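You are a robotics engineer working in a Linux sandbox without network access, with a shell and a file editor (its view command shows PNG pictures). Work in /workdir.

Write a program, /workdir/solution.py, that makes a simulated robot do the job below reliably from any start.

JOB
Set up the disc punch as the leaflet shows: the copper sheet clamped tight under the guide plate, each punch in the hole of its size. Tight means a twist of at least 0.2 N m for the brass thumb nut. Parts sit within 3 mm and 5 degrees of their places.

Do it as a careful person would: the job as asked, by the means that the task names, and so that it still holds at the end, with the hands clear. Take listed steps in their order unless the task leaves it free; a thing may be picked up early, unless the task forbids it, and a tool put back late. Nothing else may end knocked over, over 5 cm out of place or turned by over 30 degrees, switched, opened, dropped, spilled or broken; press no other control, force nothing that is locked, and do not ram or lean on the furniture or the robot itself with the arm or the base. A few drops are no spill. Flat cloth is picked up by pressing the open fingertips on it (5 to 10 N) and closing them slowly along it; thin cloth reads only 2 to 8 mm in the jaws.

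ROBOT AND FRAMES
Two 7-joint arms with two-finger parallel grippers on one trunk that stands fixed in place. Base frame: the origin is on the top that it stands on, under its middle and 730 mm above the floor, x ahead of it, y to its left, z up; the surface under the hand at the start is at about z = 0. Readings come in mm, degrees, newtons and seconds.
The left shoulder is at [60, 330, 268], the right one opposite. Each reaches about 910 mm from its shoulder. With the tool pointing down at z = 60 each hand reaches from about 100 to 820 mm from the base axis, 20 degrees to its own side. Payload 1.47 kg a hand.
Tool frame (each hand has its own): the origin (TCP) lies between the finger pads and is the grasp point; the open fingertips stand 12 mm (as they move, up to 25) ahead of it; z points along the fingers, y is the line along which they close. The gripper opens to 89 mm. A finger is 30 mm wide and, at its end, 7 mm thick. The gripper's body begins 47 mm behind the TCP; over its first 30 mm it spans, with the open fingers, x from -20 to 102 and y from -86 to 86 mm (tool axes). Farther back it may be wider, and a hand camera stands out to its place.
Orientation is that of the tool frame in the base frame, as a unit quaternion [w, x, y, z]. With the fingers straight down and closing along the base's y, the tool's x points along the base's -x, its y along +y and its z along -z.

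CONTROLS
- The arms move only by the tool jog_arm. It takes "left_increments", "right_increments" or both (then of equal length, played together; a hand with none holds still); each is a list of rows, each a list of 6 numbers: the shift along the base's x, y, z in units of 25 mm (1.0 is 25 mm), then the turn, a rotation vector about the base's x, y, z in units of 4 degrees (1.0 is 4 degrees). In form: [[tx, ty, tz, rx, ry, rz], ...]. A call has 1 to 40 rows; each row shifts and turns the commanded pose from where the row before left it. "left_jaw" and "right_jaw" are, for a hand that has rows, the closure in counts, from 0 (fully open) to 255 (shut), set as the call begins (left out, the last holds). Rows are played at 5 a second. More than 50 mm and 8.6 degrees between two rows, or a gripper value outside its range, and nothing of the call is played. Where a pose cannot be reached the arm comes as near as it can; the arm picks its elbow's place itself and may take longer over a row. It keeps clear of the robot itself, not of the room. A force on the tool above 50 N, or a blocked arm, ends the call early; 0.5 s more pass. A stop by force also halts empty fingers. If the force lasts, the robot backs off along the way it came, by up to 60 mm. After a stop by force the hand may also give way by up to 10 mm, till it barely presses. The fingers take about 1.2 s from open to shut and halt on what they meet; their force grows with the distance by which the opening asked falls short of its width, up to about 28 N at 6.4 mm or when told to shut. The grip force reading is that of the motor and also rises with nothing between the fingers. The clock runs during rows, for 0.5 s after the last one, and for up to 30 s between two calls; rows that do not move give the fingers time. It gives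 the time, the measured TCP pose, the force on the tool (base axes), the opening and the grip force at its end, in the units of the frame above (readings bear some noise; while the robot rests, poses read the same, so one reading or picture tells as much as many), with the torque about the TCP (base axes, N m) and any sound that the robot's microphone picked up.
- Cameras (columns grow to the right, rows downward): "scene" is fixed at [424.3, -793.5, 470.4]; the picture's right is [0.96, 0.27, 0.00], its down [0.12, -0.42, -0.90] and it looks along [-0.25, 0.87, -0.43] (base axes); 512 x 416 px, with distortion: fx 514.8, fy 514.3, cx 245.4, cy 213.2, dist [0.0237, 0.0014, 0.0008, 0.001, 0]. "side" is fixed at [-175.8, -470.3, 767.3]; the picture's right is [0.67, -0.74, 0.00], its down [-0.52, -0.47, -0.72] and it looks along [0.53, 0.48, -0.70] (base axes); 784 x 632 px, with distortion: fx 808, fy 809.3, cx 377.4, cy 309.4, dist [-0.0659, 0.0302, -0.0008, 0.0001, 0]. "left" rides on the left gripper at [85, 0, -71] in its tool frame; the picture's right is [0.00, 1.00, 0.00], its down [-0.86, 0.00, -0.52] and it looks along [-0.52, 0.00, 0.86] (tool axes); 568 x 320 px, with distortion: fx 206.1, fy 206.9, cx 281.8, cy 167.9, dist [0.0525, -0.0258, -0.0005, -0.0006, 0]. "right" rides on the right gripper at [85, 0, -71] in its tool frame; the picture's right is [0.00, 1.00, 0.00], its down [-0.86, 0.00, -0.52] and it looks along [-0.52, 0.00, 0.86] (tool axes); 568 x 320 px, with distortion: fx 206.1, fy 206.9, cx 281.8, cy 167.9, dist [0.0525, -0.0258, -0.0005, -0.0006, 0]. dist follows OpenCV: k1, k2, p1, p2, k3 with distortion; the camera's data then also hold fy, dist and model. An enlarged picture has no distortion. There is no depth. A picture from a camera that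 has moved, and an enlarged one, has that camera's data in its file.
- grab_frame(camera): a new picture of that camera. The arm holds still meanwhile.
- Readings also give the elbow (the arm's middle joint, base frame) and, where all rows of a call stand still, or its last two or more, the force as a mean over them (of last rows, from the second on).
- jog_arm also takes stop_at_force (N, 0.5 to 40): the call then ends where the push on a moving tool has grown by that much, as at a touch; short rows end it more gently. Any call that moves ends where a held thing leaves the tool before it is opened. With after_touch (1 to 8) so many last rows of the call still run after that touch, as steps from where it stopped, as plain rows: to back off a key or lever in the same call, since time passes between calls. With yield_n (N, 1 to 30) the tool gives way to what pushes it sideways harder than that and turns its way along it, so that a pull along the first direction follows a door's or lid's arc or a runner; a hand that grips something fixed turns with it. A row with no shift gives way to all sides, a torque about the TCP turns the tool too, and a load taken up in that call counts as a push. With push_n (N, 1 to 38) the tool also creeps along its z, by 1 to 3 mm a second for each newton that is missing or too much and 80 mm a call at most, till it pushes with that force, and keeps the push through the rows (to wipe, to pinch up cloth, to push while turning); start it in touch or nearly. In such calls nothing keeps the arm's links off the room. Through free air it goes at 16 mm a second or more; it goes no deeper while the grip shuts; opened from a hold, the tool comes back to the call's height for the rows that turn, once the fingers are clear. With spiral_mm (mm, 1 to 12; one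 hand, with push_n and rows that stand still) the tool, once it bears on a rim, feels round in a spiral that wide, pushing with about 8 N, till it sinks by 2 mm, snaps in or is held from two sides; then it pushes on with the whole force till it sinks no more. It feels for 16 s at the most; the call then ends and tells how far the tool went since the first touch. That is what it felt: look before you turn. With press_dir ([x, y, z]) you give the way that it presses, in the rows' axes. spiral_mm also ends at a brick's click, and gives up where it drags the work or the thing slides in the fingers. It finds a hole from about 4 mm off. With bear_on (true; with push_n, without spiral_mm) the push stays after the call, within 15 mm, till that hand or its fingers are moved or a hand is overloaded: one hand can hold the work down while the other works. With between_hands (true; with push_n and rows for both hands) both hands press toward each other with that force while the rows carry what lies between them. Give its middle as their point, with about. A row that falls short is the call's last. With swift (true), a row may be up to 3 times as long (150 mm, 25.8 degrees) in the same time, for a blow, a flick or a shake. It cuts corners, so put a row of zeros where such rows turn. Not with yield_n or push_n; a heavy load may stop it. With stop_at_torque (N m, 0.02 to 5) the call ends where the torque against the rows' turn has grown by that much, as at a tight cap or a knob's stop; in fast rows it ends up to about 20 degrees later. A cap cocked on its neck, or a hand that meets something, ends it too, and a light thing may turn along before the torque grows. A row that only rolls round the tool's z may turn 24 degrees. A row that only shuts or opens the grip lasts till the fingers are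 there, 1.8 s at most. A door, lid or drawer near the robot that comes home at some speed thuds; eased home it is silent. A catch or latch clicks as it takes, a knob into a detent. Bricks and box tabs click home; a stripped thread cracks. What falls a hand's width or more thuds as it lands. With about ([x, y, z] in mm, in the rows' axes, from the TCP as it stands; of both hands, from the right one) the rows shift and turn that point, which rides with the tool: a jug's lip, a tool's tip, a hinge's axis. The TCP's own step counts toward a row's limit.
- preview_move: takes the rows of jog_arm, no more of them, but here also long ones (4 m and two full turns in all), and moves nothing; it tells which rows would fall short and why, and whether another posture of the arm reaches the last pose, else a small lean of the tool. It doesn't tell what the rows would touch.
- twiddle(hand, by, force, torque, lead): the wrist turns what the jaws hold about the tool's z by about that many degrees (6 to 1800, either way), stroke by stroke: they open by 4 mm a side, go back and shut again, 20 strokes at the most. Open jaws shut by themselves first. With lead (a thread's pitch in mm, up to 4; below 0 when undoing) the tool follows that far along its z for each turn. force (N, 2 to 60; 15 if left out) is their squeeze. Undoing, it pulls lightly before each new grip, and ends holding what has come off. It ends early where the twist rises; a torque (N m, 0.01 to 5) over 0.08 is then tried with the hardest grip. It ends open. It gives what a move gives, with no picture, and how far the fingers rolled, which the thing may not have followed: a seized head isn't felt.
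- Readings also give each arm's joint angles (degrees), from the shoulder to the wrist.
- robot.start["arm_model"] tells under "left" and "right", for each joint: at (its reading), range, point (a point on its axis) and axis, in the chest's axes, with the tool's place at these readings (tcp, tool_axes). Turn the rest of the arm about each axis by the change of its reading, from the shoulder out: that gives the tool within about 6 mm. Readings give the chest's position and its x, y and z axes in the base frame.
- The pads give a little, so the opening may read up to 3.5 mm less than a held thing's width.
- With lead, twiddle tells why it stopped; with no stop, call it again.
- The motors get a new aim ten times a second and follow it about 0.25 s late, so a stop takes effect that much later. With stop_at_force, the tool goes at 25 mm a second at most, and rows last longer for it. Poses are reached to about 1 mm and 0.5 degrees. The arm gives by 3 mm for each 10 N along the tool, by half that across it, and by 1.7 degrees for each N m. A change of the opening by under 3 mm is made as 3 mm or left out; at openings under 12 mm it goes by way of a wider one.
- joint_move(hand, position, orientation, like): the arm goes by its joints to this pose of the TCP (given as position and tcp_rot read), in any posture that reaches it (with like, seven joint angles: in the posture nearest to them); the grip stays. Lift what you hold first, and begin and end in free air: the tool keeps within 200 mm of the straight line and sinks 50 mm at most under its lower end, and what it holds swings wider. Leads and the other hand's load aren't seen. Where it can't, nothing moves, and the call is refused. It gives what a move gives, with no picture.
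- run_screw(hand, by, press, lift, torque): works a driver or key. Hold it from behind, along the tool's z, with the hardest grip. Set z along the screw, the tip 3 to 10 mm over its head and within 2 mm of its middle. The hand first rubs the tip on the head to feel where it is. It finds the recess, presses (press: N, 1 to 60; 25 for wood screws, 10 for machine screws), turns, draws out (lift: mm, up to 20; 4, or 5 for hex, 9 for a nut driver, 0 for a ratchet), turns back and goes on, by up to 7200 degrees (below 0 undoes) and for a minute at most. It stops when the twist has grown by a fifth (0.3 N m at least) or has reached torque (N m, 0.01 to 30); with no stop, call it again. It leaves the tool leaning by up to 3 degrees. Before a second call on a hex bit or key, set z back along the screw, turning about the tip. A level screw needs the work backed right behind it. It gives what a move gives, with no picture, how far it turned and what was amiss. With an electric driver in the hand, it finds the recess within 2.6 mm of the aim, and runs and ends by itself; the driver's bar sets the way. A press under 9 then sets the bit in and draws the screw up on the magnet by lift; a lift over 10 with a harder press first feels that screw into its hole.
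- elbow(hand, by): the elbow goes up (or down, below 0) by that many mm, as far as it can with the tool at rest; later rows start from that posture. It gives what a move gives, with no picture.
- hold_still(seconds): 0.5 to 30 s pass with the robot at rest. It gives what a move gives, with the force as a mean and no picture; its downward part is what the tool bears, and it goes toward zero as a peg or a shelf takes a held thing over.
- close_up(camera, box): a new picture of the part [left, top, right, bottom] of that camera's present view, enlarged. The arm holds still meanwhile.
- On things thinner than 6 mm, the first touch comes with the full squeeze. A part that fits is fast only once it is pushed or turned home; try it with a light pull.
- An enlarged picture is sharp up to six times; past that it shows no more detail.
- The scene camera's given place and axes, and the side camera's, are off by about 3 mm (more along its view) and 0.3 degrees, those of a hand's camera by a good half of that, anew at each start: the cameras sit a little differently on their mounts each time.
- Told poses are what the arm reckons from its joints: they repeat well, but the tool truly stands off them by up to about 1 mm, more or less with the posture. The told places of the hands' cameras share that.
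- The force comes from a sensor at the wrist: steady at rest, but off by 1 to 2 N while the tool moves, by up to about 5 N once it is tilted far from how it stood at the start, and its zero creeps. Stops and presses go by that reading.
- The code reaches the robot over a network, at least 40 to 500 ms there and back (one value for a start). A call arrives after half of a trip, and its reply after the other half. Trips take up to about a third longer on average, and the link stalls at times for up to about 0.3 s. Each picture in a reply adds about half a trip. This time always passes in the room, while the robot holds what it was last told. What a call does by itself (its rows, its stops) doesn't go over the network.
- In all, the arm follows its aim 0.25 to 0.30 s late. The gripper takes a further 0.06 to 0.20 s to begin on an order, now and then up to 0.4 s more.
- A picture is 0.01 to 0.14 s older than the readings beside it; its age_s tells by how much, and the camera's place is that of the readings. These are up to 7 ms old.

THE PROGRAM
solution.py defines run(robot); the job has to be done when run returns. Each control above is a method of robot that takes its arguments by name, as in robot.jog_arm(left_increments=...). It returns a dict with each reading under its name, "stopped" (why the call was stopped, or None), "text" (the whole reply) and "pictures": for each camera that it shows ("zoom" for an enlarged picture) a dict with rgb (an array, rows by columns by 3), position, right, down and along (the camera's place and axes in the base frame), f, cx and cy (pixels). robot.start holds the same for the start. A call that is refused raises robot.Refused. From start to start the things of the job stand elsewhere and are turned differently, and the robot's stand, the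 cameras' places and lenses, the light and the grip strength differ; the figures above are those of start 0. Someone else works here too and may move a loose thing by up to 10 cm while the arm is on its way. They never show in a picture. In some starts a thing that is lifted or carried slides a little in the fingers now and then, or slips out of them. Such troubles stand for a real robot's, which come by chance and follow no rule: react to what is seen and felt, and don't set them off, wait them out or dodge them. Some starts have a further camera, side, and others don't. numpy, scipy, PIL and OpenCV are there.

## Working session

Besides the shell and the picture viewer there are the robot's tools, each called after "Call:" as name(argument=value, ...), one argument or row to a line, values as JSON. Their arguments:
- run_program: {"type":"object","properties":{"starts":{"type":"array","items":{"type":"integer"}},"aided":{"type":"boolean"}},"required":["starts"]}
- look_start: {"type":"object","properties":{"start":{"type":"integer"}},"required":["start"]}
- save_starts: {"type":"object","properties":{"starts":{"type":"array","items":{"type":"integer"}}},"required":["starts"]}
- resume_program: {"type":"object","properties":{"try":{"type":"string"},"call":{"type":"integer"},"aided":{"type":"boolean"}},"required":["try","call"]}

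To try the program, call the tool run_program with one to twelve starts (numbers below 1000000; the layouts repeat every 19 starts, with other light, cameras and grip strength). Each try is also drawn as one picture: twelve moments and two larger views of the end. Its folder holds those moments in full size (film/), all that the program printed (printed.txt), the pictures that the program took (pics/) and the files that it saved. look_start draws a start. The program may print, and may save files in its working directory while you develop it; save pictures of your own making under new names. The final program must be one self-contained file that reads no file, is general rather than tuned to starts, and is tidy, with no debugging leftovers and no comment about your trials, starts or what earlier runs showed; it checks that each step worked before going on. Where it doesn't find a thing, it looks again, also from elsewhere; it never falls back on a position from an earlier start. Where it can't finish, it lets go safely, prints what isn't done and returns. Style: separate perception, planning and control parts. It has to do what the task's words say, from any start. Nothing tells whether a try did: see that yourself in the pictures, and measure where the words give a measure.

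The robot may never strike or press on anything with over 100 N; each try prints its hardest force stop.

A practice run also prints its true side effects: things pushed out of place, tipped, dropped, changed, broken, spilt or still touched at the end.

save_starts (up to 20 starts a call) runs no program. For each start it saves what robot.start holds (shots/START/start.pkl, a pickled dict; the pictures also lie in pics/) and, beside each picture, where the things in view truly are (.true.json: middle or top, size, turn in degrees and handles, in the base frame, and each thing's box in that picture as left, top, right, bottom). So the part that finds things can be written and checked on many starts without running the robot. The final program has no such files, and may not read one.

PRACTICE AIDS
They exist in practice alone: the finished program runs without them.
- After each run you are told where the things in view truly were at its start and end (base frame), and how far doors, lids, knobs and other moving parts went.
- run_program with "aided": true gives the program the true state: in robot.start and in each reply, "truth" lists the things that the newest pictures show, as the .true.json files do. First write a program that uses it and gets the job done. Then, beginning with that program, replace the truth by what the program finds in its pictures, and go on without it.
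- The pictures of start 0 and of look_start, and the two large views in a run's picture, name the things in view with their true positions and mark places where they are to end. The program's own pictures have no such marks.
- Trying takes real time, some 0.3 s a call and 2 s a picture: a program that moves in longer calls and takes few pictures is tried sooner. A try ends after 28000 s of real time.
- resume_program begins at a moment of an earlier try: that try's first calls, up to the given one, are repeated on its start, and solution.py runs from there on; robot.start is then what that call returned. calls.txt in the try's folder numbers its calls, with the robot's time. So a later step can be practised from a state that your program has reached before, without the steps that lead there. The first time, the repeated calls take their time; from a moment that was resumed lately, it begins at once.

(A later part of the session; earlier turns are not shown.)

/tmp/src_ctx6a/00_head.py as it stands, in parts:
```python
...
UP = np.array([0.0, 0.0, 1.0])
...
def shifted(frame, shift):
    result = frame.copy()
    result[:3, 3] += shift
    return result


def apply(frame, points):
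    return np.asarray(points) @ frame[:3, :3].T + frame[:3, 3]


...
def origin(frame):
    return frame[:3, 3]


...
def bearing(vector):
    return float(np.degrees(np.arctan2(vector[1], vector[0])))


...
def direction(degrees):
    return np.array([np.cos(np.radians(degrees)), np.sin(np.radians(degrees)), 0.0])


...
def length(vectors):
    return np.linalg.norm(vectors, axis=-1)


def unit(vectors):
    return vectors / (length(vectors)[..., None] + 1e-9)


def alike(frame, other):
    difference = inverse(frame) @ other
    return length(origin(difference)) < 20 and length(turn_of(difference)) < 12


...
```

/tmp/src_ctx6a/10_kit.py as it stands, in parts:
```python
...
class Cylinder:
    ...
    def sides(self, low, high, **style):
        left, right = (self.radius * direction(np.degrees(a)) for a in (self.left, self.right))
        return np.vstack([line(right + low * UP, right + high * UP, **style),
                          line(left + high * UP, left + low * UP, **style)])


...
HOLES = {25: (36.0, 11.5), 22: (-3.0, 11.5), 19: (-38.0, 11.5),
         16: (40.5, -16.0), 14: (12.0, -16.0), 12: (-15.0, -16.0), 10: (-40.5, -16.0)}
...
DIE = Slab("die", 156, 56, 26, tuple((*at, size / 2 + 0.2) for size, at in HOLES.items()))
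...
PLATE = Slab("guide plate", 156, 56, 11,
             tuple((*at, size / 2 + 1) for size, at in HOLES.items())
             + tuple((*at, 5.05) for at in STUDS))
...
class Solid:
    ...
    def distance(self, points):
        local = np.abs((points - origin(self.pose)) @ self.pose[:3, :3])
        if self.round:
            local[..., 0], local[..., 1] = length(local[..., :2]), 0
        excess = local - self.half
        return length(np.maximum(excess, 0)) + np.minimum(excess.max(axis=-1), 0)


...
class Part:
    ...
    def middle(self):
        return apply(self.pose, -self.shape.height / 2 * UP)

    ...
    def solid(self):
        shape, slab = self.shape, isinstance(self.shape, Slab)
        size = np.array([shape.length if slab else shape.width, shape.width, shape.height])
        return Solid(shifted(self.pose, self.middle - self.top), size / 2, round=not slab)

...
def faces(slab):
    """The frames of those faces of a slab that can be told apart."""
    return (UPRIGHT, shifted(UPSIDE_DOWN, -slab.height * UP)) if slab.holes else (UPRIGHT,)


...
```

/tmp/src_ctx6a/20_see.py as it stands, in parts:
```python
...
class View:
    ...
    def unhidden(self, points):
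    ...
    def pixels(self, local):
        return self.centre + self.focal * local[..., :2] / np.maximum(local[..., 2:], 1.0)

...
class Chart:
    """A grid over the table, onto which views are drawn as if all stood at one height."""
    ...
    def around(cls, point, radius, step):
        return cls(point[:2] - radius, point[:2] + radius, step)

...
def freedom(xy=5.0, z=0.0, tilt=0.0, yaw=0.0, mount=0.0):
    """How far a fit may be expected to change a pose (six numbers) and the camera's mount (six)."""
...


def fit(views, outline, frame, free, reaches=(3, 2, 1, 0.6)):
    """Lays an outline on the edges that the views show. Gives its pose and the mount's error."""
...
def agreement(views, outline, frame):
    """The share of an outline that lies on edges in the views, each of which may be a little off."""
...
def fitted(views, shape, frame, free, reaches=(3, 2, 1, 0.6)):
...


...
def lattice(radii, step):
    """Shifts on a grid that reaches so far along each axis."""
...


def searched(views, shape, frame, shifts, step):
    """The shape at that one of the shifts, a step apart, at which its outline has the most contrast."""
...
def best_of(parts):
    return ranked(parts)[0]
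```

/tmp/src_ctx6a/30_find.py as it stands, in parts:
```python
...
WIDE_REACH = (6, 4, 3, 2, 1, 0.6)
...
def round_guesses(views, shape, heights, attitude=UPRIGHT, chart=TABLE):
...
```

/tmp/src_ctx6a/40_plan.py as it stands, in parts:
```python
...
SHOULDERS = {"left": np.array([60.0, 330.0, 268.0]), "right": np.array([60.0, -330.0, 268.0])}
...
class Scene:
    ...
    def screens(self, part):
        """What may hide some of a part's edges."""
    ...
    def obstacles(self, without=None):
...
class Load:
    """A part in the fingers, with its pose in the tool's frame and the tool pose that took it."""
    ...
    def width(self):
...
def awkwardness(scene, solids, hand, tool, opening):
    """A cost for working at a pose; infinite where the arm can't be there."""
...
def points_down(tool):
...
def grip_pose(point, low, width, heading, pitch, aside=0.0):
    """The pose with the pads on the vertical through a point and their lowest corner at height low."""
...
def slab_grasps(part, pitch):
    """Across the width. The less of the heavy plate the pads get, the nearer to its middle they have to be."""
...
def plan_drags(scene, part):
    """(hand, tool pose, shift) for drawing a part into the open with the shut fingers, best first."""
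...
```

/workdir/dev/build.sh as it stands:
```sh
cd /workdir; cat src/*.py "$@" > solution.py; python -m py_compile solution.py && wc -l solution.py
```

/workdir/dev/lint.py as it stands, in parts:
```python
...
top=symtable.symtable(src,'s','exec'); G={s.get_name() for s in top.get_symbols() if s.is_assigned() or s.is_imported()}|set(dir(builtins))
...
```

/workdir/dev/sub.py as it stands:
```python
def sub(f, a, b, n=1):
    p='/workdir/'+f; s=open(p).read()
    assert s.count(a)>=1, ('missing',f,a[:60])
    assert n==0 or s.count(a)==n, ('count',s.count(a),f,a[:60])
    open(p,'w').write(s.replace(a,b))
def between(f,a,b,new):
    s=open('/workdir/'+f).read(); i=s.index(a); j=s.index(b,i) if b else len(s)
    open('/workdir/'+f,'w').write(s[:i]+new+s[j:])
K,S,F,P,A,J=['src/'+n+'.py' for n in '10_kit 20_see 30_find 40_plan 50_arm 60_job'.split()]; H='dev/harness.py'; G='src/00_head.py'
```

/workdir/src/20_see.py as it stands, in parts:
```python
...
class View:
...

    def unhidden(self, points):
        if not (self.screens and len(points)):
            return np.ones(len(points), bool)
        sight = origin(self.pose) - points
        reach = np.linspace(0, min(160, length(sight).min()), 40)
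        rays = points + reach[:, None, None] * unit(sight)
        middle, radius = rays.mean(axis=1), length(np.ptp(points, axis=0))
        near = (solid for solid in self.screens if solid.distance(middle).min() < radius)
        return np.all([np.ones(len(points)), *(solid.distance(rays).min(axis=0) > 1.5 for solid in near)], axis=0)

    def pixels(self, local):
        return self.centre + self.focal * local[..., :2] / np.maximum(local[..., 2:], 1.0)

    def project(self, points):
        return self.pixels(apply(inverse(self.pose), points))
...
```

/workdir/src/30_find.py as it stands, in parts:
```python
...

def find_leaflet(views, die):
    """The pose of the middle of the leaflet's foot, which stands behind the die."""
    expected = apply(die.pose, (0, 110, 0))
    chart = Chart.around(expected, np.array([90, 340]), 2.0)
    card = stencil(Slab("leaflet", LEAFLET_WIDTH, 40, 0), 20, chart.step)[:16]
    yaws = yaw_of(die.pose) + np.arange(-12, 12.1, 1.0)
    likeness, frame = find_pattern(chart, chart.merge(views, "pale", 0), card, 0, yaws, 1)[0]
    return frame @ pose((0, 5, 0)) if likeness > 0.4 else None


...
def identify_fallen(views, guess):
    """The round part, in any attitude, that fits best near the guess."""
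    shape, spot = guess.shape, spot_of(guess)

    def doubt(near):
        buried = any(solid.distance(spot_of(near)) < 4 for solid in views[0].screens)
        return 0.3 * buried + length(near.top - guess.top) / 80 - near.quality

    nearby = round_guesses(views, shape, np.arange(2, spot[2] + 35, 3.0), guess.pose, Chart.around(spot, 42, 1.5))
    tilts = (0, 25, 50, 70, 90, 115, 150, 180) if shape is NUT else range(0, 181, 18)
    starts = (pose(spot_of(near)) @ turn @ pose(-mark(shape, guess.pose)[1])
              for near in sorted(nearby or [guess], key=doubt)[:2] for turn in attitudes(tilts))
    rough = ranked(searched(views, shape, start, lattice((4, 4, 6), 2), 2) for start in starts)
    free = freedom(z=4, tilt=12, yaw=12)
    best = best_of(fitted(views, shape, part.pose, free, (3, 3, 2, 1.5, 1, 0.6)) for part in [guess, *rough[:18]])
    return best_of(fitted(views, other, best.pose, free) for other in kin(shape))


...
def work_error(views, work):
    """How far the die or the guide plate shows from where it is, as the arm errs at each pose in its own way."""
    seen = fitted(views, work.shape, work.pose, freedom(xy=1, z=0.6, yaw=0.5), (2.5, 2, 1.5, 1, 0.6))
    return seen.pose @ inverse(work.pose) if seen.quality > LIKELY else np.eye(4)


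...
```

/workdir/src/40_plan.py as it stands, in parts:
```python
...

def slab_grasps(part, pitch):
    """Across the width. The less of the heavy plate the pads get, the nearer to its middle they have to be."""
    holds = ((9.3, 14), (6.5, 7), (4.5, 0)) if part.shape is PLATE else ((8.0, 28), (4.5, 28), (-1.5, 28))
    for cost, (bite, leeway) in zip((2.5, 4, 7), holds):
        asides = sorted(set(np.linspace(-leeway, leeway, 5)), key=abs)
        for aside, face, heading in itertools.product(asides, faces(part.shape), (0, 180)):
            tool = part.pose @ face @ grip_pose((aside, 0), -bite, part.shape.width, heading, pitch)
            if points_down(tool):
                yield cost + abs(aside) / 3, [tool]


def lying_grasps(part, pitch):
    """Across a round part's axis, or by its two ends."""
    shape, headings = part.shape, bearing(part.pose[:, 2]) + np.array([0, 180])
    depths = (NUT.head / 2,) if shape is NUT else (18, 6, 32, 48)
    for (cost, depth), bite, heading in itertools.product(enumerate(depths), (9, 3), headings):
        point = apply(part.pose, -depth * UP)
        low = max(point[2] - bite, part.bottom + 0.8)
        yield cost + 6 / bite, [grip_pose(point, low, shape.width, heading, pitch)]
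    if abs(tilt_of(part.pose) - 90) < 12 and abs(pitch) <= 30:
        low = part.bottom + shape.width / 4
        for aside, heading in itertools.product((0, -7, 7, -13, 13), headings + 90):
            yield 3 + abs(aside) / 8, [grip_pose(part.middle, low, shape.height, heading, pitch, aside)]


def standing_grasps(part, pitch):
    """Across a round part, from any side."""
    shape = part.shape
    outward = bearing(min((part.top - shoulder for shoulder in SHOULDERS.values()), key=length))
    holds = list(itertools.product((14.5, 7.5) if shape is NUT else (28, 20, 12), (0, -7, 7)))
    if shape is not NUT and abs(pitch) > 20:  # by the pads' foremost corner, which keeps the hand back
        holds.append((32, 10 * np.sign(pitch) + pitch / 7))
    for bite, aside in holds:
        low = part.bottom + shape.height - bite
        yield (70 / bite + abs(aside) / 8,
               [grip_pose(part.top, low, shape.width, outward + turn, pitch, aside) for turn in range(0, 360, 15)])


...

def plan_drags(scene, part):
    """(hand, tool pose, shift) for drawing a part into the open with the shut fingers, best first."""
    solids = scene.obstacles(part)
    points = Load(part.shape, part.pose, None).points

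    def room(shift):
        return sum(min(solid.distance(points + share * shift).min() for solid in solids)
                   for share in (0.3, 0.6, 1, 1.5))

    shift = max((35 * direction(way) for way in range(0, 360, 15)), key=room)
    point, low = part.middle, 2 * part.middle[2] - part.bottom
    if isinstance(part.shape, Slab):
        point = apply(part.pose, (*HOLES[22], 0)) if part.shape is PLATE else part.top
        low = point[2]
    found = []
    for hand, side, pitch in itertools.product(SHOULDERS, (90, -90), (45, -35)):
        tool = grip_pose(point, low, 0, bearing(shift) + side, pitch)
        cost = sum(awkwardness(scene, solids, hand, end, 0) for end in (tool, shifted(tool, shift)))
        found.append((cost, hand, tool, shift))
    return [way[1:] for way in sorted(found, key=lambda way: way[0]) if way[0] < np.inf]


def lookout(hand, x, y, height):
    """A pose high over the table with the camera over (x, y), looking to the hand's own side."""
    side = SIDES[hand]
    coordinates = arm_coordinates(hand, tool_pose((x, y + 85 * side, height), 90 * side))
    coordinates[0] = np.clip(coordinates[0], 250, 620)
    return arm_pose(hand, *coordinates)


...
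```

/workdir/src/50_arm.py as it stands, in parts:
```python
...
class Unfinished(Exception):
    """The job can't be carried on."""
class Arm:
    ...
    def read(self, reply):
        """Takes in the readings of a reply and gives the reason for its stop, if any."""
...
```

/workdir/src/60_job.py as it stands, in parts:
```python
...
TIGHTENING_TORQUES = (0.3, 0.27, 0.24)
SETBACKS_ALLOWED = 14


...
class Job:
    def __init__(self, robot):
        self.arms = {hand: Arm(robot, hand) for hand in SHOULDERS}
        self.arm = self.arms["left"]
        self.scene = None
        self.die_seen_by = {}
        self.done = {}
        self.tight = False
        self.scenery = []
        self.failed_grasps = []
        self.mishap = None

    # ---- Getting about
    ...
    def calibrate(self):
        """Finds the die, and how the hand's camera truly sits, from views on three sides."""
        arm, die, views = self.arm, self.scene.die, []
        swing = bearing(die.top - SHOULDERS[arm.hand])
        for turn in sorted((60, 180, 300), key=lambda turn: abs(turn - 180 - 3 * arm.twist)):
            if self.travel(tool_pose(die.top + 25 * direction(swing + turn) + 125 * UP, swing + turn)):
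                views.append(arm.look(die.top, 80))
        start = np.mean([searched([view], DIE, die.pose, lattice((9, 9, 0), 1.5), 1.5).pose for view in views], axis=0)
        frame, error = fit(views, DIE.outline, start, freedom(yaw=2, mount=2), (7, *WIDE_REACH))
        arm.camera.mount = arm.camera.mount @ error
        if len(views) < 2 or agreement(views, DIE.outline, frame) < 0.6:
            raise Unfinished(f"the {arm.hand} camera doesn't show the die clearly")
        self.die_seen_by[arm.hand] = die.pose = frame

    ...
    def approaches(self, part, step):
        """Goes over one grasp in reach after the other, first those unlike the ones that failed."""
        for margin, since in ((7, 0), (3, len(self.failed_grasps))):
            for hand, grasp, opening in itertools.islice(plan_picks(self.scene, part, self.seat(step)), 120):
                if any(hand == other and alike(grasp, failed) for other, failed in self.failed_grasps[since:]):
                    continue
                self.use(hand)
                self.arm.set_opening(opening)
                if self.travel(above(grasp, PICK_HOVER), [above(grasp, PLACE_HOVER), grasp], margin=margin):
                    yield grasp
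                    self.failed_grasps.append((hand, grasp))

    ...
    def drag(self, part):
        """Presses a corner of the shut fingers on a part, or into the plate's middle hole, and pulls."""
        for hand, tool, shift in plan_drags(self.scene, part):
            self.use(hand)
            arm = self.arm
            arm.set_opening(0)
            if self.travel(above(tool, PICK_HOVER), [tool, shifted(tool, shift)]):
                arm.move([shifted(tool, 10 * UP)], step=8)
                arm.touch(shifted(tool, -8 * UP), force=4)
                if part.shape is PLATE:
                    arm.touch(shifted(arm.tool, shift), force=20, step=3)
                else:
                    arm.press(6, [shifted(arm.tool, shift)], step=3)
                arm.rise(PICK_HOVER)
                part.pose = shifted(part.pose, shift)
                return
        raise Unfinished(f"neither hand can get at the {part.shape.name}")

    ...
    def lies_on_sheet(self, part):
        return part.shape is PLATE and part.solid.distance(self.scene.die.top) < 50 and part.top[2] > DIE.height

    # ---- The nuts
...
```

```bash
cd /workdir && python - <<'E'
exec(open('/workdir/dev/sub.py').read())
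between(P, "def slab_grasps(part, pitch):", "def lying_grasps", '''def slab_grasps(part, pitch):
    """Across the width. The less the pads get of a slab, the nearer to its middle they have to be."""
    if part.shape is PLATE:
        holds = [(9.3, 14), (6.5, 7), (4.5, 0)]
    else:
        holds = [(8.0, 28), (4.5, 28)] + ([] if pitch else [(-1.5, 12)])
    for cost, (bite, leeway) in zip((2.5, 4, 7), holds):
        asides = sorted(set(np.linspace(-leeway, leeway, 5)), key=abs)
        for aside, face, heading in itertools.product(asides, faces(part.shape), (0, 180)):
            tool = part.pose @ face @ grip_pose((aside, 0), -bite, part.shape.width, heading, pitch)
            if points_down(tool):
                yield cost + abs(aside) / 3, [tool]


''')
between(P, "def plan_drags(scene, part):", "def lookout", '''def plan_drags(scene, part):
    """(hand, tool pose, shift) for drawing a part into the open with the shut fingers, best first."""
    solids = scene.obstacles(part)
    points = Load(part.shape, part.pose, None).points

    def room(shift):
        return sum(min(solid.distance(points + share * shift).min() for solid in solids)
                   for share in (0.3, 0.6, 1, 1.5))

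    shifts = heapq.nlargest(5, (35 * direction(way) for way in range(0, 360, 15)), key=room)
    if isinstance(part.shape, Slab):
        spots = apply(part.pose, [(*HOLES[size], 0) for size in (22, 25, 19)])
    else:
        spots = [part.middle + (part.middle[2] - part.bottom) * UP]
    found = []
    for (rank, shift), spot, hand in itertools.product(enumerate(shifts), spots, SHOULDERS):
        for side, pitch in itertools.product((90, -90, 0, 180), (45, -35)):
            tool = grip_pose(spot, spot[2], 0, bearing(shift) + side, pitch)
            cost = sum(awkwardness(scene, solids, hand, end, 0) for end in (tool, shifted(tool, shift)))
            cost += rank + length(spot - part.middle) / 12 + 4 * (side % 180 == 0)
            found.append((cost, hand, tool, shift))
    return [way[1:] for way in sorted(found, key=lambda way: way[0]) if way[0] < np.inf]


''')
sub(J, "SETBACKS_ALLOWED = 14\n", "SETBACKS_ALLOWED, DRAGS_ALLOWED = 14, 8\n")
sub(J, "        self.failed_grasps = []\n", "        self.failed_grasps = []\n        self.drags = 0\n")
sub(J, '''        """Presses a corner of the shut fingers on a part, or into the plate's middle hole, and pulls."""
        for hand, tool, shift in plan_drags(self.scene, part):
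''', '''        """Presses a corner of the shut fingers on a part, or into a hole of the plate, and pulls."""
        self.drags += 1
        for hand, tool, shift in plan_drags(self.scene, part)[:20] if self.drags <= DRAGS_ALLOWED else ():
''')
E
sh dev/build.sh; python dev/lint.py; awk 'length>110 {print FILENAME": "FNR": "length}' src/*.py
```

```text
1935 solution.py
undefined self in top
1936 lines; 8 over 110; longest 119
src/20_see.py: 56: 114
src/30_find.py: 85: 114
src/30_find.py: 91: 114
src/30_find.py: 141: 113
src/40_plan.py: 325: 115
src/60_job.py: 100: 119
src/60_job.py: 227: 111
src/60_job.py: 408: 112
```

```bash
cd /workdir && python - <<'E'
exec(open('/workdir/dev/sub.py').read())
between(S, "    def unhidden(self, points):", "    def pixels(self, local):", '''    def unhidden(self, points):
        """Which of the points the camera sees past its screens."""
        clear = np.ones(len(points), bool)
        if self.screens and len(points):
            sight = origin(self.pose) - points
            reach = np.linspace(0, min(160, length(sight).min()), 40)
            rays = points + reach[:, None, None] * unit(sight)
            middle, radius = rays.mean(axis=1), length(np.ptp(points, axis=0))
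            for solid in self.screens:
                if solid.distance(middle).min() < radius:
                    clear &= solid.distance(rays).min(axis=0) > 1.5
        return clear

''')
sub(F, '''    nearby = round_guesses(views, shape, np.arange(2, spot[2] + 35, 3.0), guess.pose, Chart.around(spot, 42, 1.5))
''', '''    heights = np.arange(2, spot[2] + 35, 3.0)
    nearby = round_guesses(views, shape, heights, guess.pose, Chart.around(spot, 42, 1.5))
''')
sub(F, '''    free = freedom(z=4, tilt=12, yaw=12)
    best = best_of(fitted(views, shape, part.pose, free, (3, 3, 2, 1.5, 1, 0.6)) for part in [guess, *rough[:18]])
''', '''    free, reaches = freedom(z=4, tilt=12, yaw=12), (3, 3, 2, 1.5, 1, 0.6)
    best = best_of(fitted(views, shape, part.pose, free, reaches) for part in [guess, *rough[:18]])
''')
sub(F, '"""How far the die or the guide plate shows from where it is, as the arm errs at each pose in its own way."""',
       '"""How far the die or the plate shows from where it is: the arm errs at each pose in its own way."""')
sub(P, '''        yield (70 / bite + abs(aside) / 8,
               [grip_pose(part.top, low, shape.width, outward + turn, pitch, aside) for turn in range(0, 360, 15)])
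''', '''        yield (70 / bite + abs(aside) / 8,
               [grip_pose(part.top, low, shape.width, heading, pitch, aside) for heading in headings])
''')
sub(P, '''    holds = list(itertools.product((14.5, 7.5)''', '''    headings = outward + np.arange(0, 360, 15)
    holds = list(itertools.product((14.5, 7.5)''')
sub(J, '''        start = np.mean([searched([view], DIE, die.pose, lattice((9, 9, 0), 1.5), 1.5).pose for view in views], axis=0)
        frame, error = fit(views, DIE.outline, start, freedom(yaw=2, mount=2), (7, *WIDE_REACH))
        arm.camera.mount = arm.camera.mount @ error
        if len(views) < 2 or agreement(views, DIE.outline, frame) < 0.6:
''', '''        if len(views) < 2:
            raise Unfinished(f"the {arm.hand} hand doesn't get over the die")
        frame, error = find_mount_error(views, die)
        arm.camera.mount = arm.camera.mount @ error
        if agreement(views, DIE.outline, frame) < 0.6:
''')
sub(F, '''def find_leaflet(views, die):''', '''def find_mount_error(views, die):
    """The die's pose and the error of the camera's mount, from close views on several sides."""
    starts = [searched([view], DIE, die.pose, lattice((9, 9, 0), 1.5), 1.5).pose for view in views]
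    return fit(views, DIE.outline, np.mean(starts, axis=0), freedom(yaw=2, mount=2), (7, *WIDE_REACH))


def find_leaflet(views, die):''')
sub(J, '''                if any(hand == other and alike(grasp, failed) for other, failed in self.failed_grasps[since:]):
''', '''                if any(hand == other and alike(grasp, old) for other, old in self.failed_grasps[since:]):
''')
sub(J, '''        return part.shape is PLATE and part.solid.distance(self.scene.die.top) < 50 and part.top[2] > DIE.height
''', '''        over_die = part.solid.distance(self.scene.die.top) < 50 and part.top[2] > DIE.height
        return part.shape is PLATE and over_die
''')
E
sh dev/build.sh; python dev/lint.py
```

```text
1948 solution.py
undefined self in top
1949 lines; 0 over 110; longest 110
```

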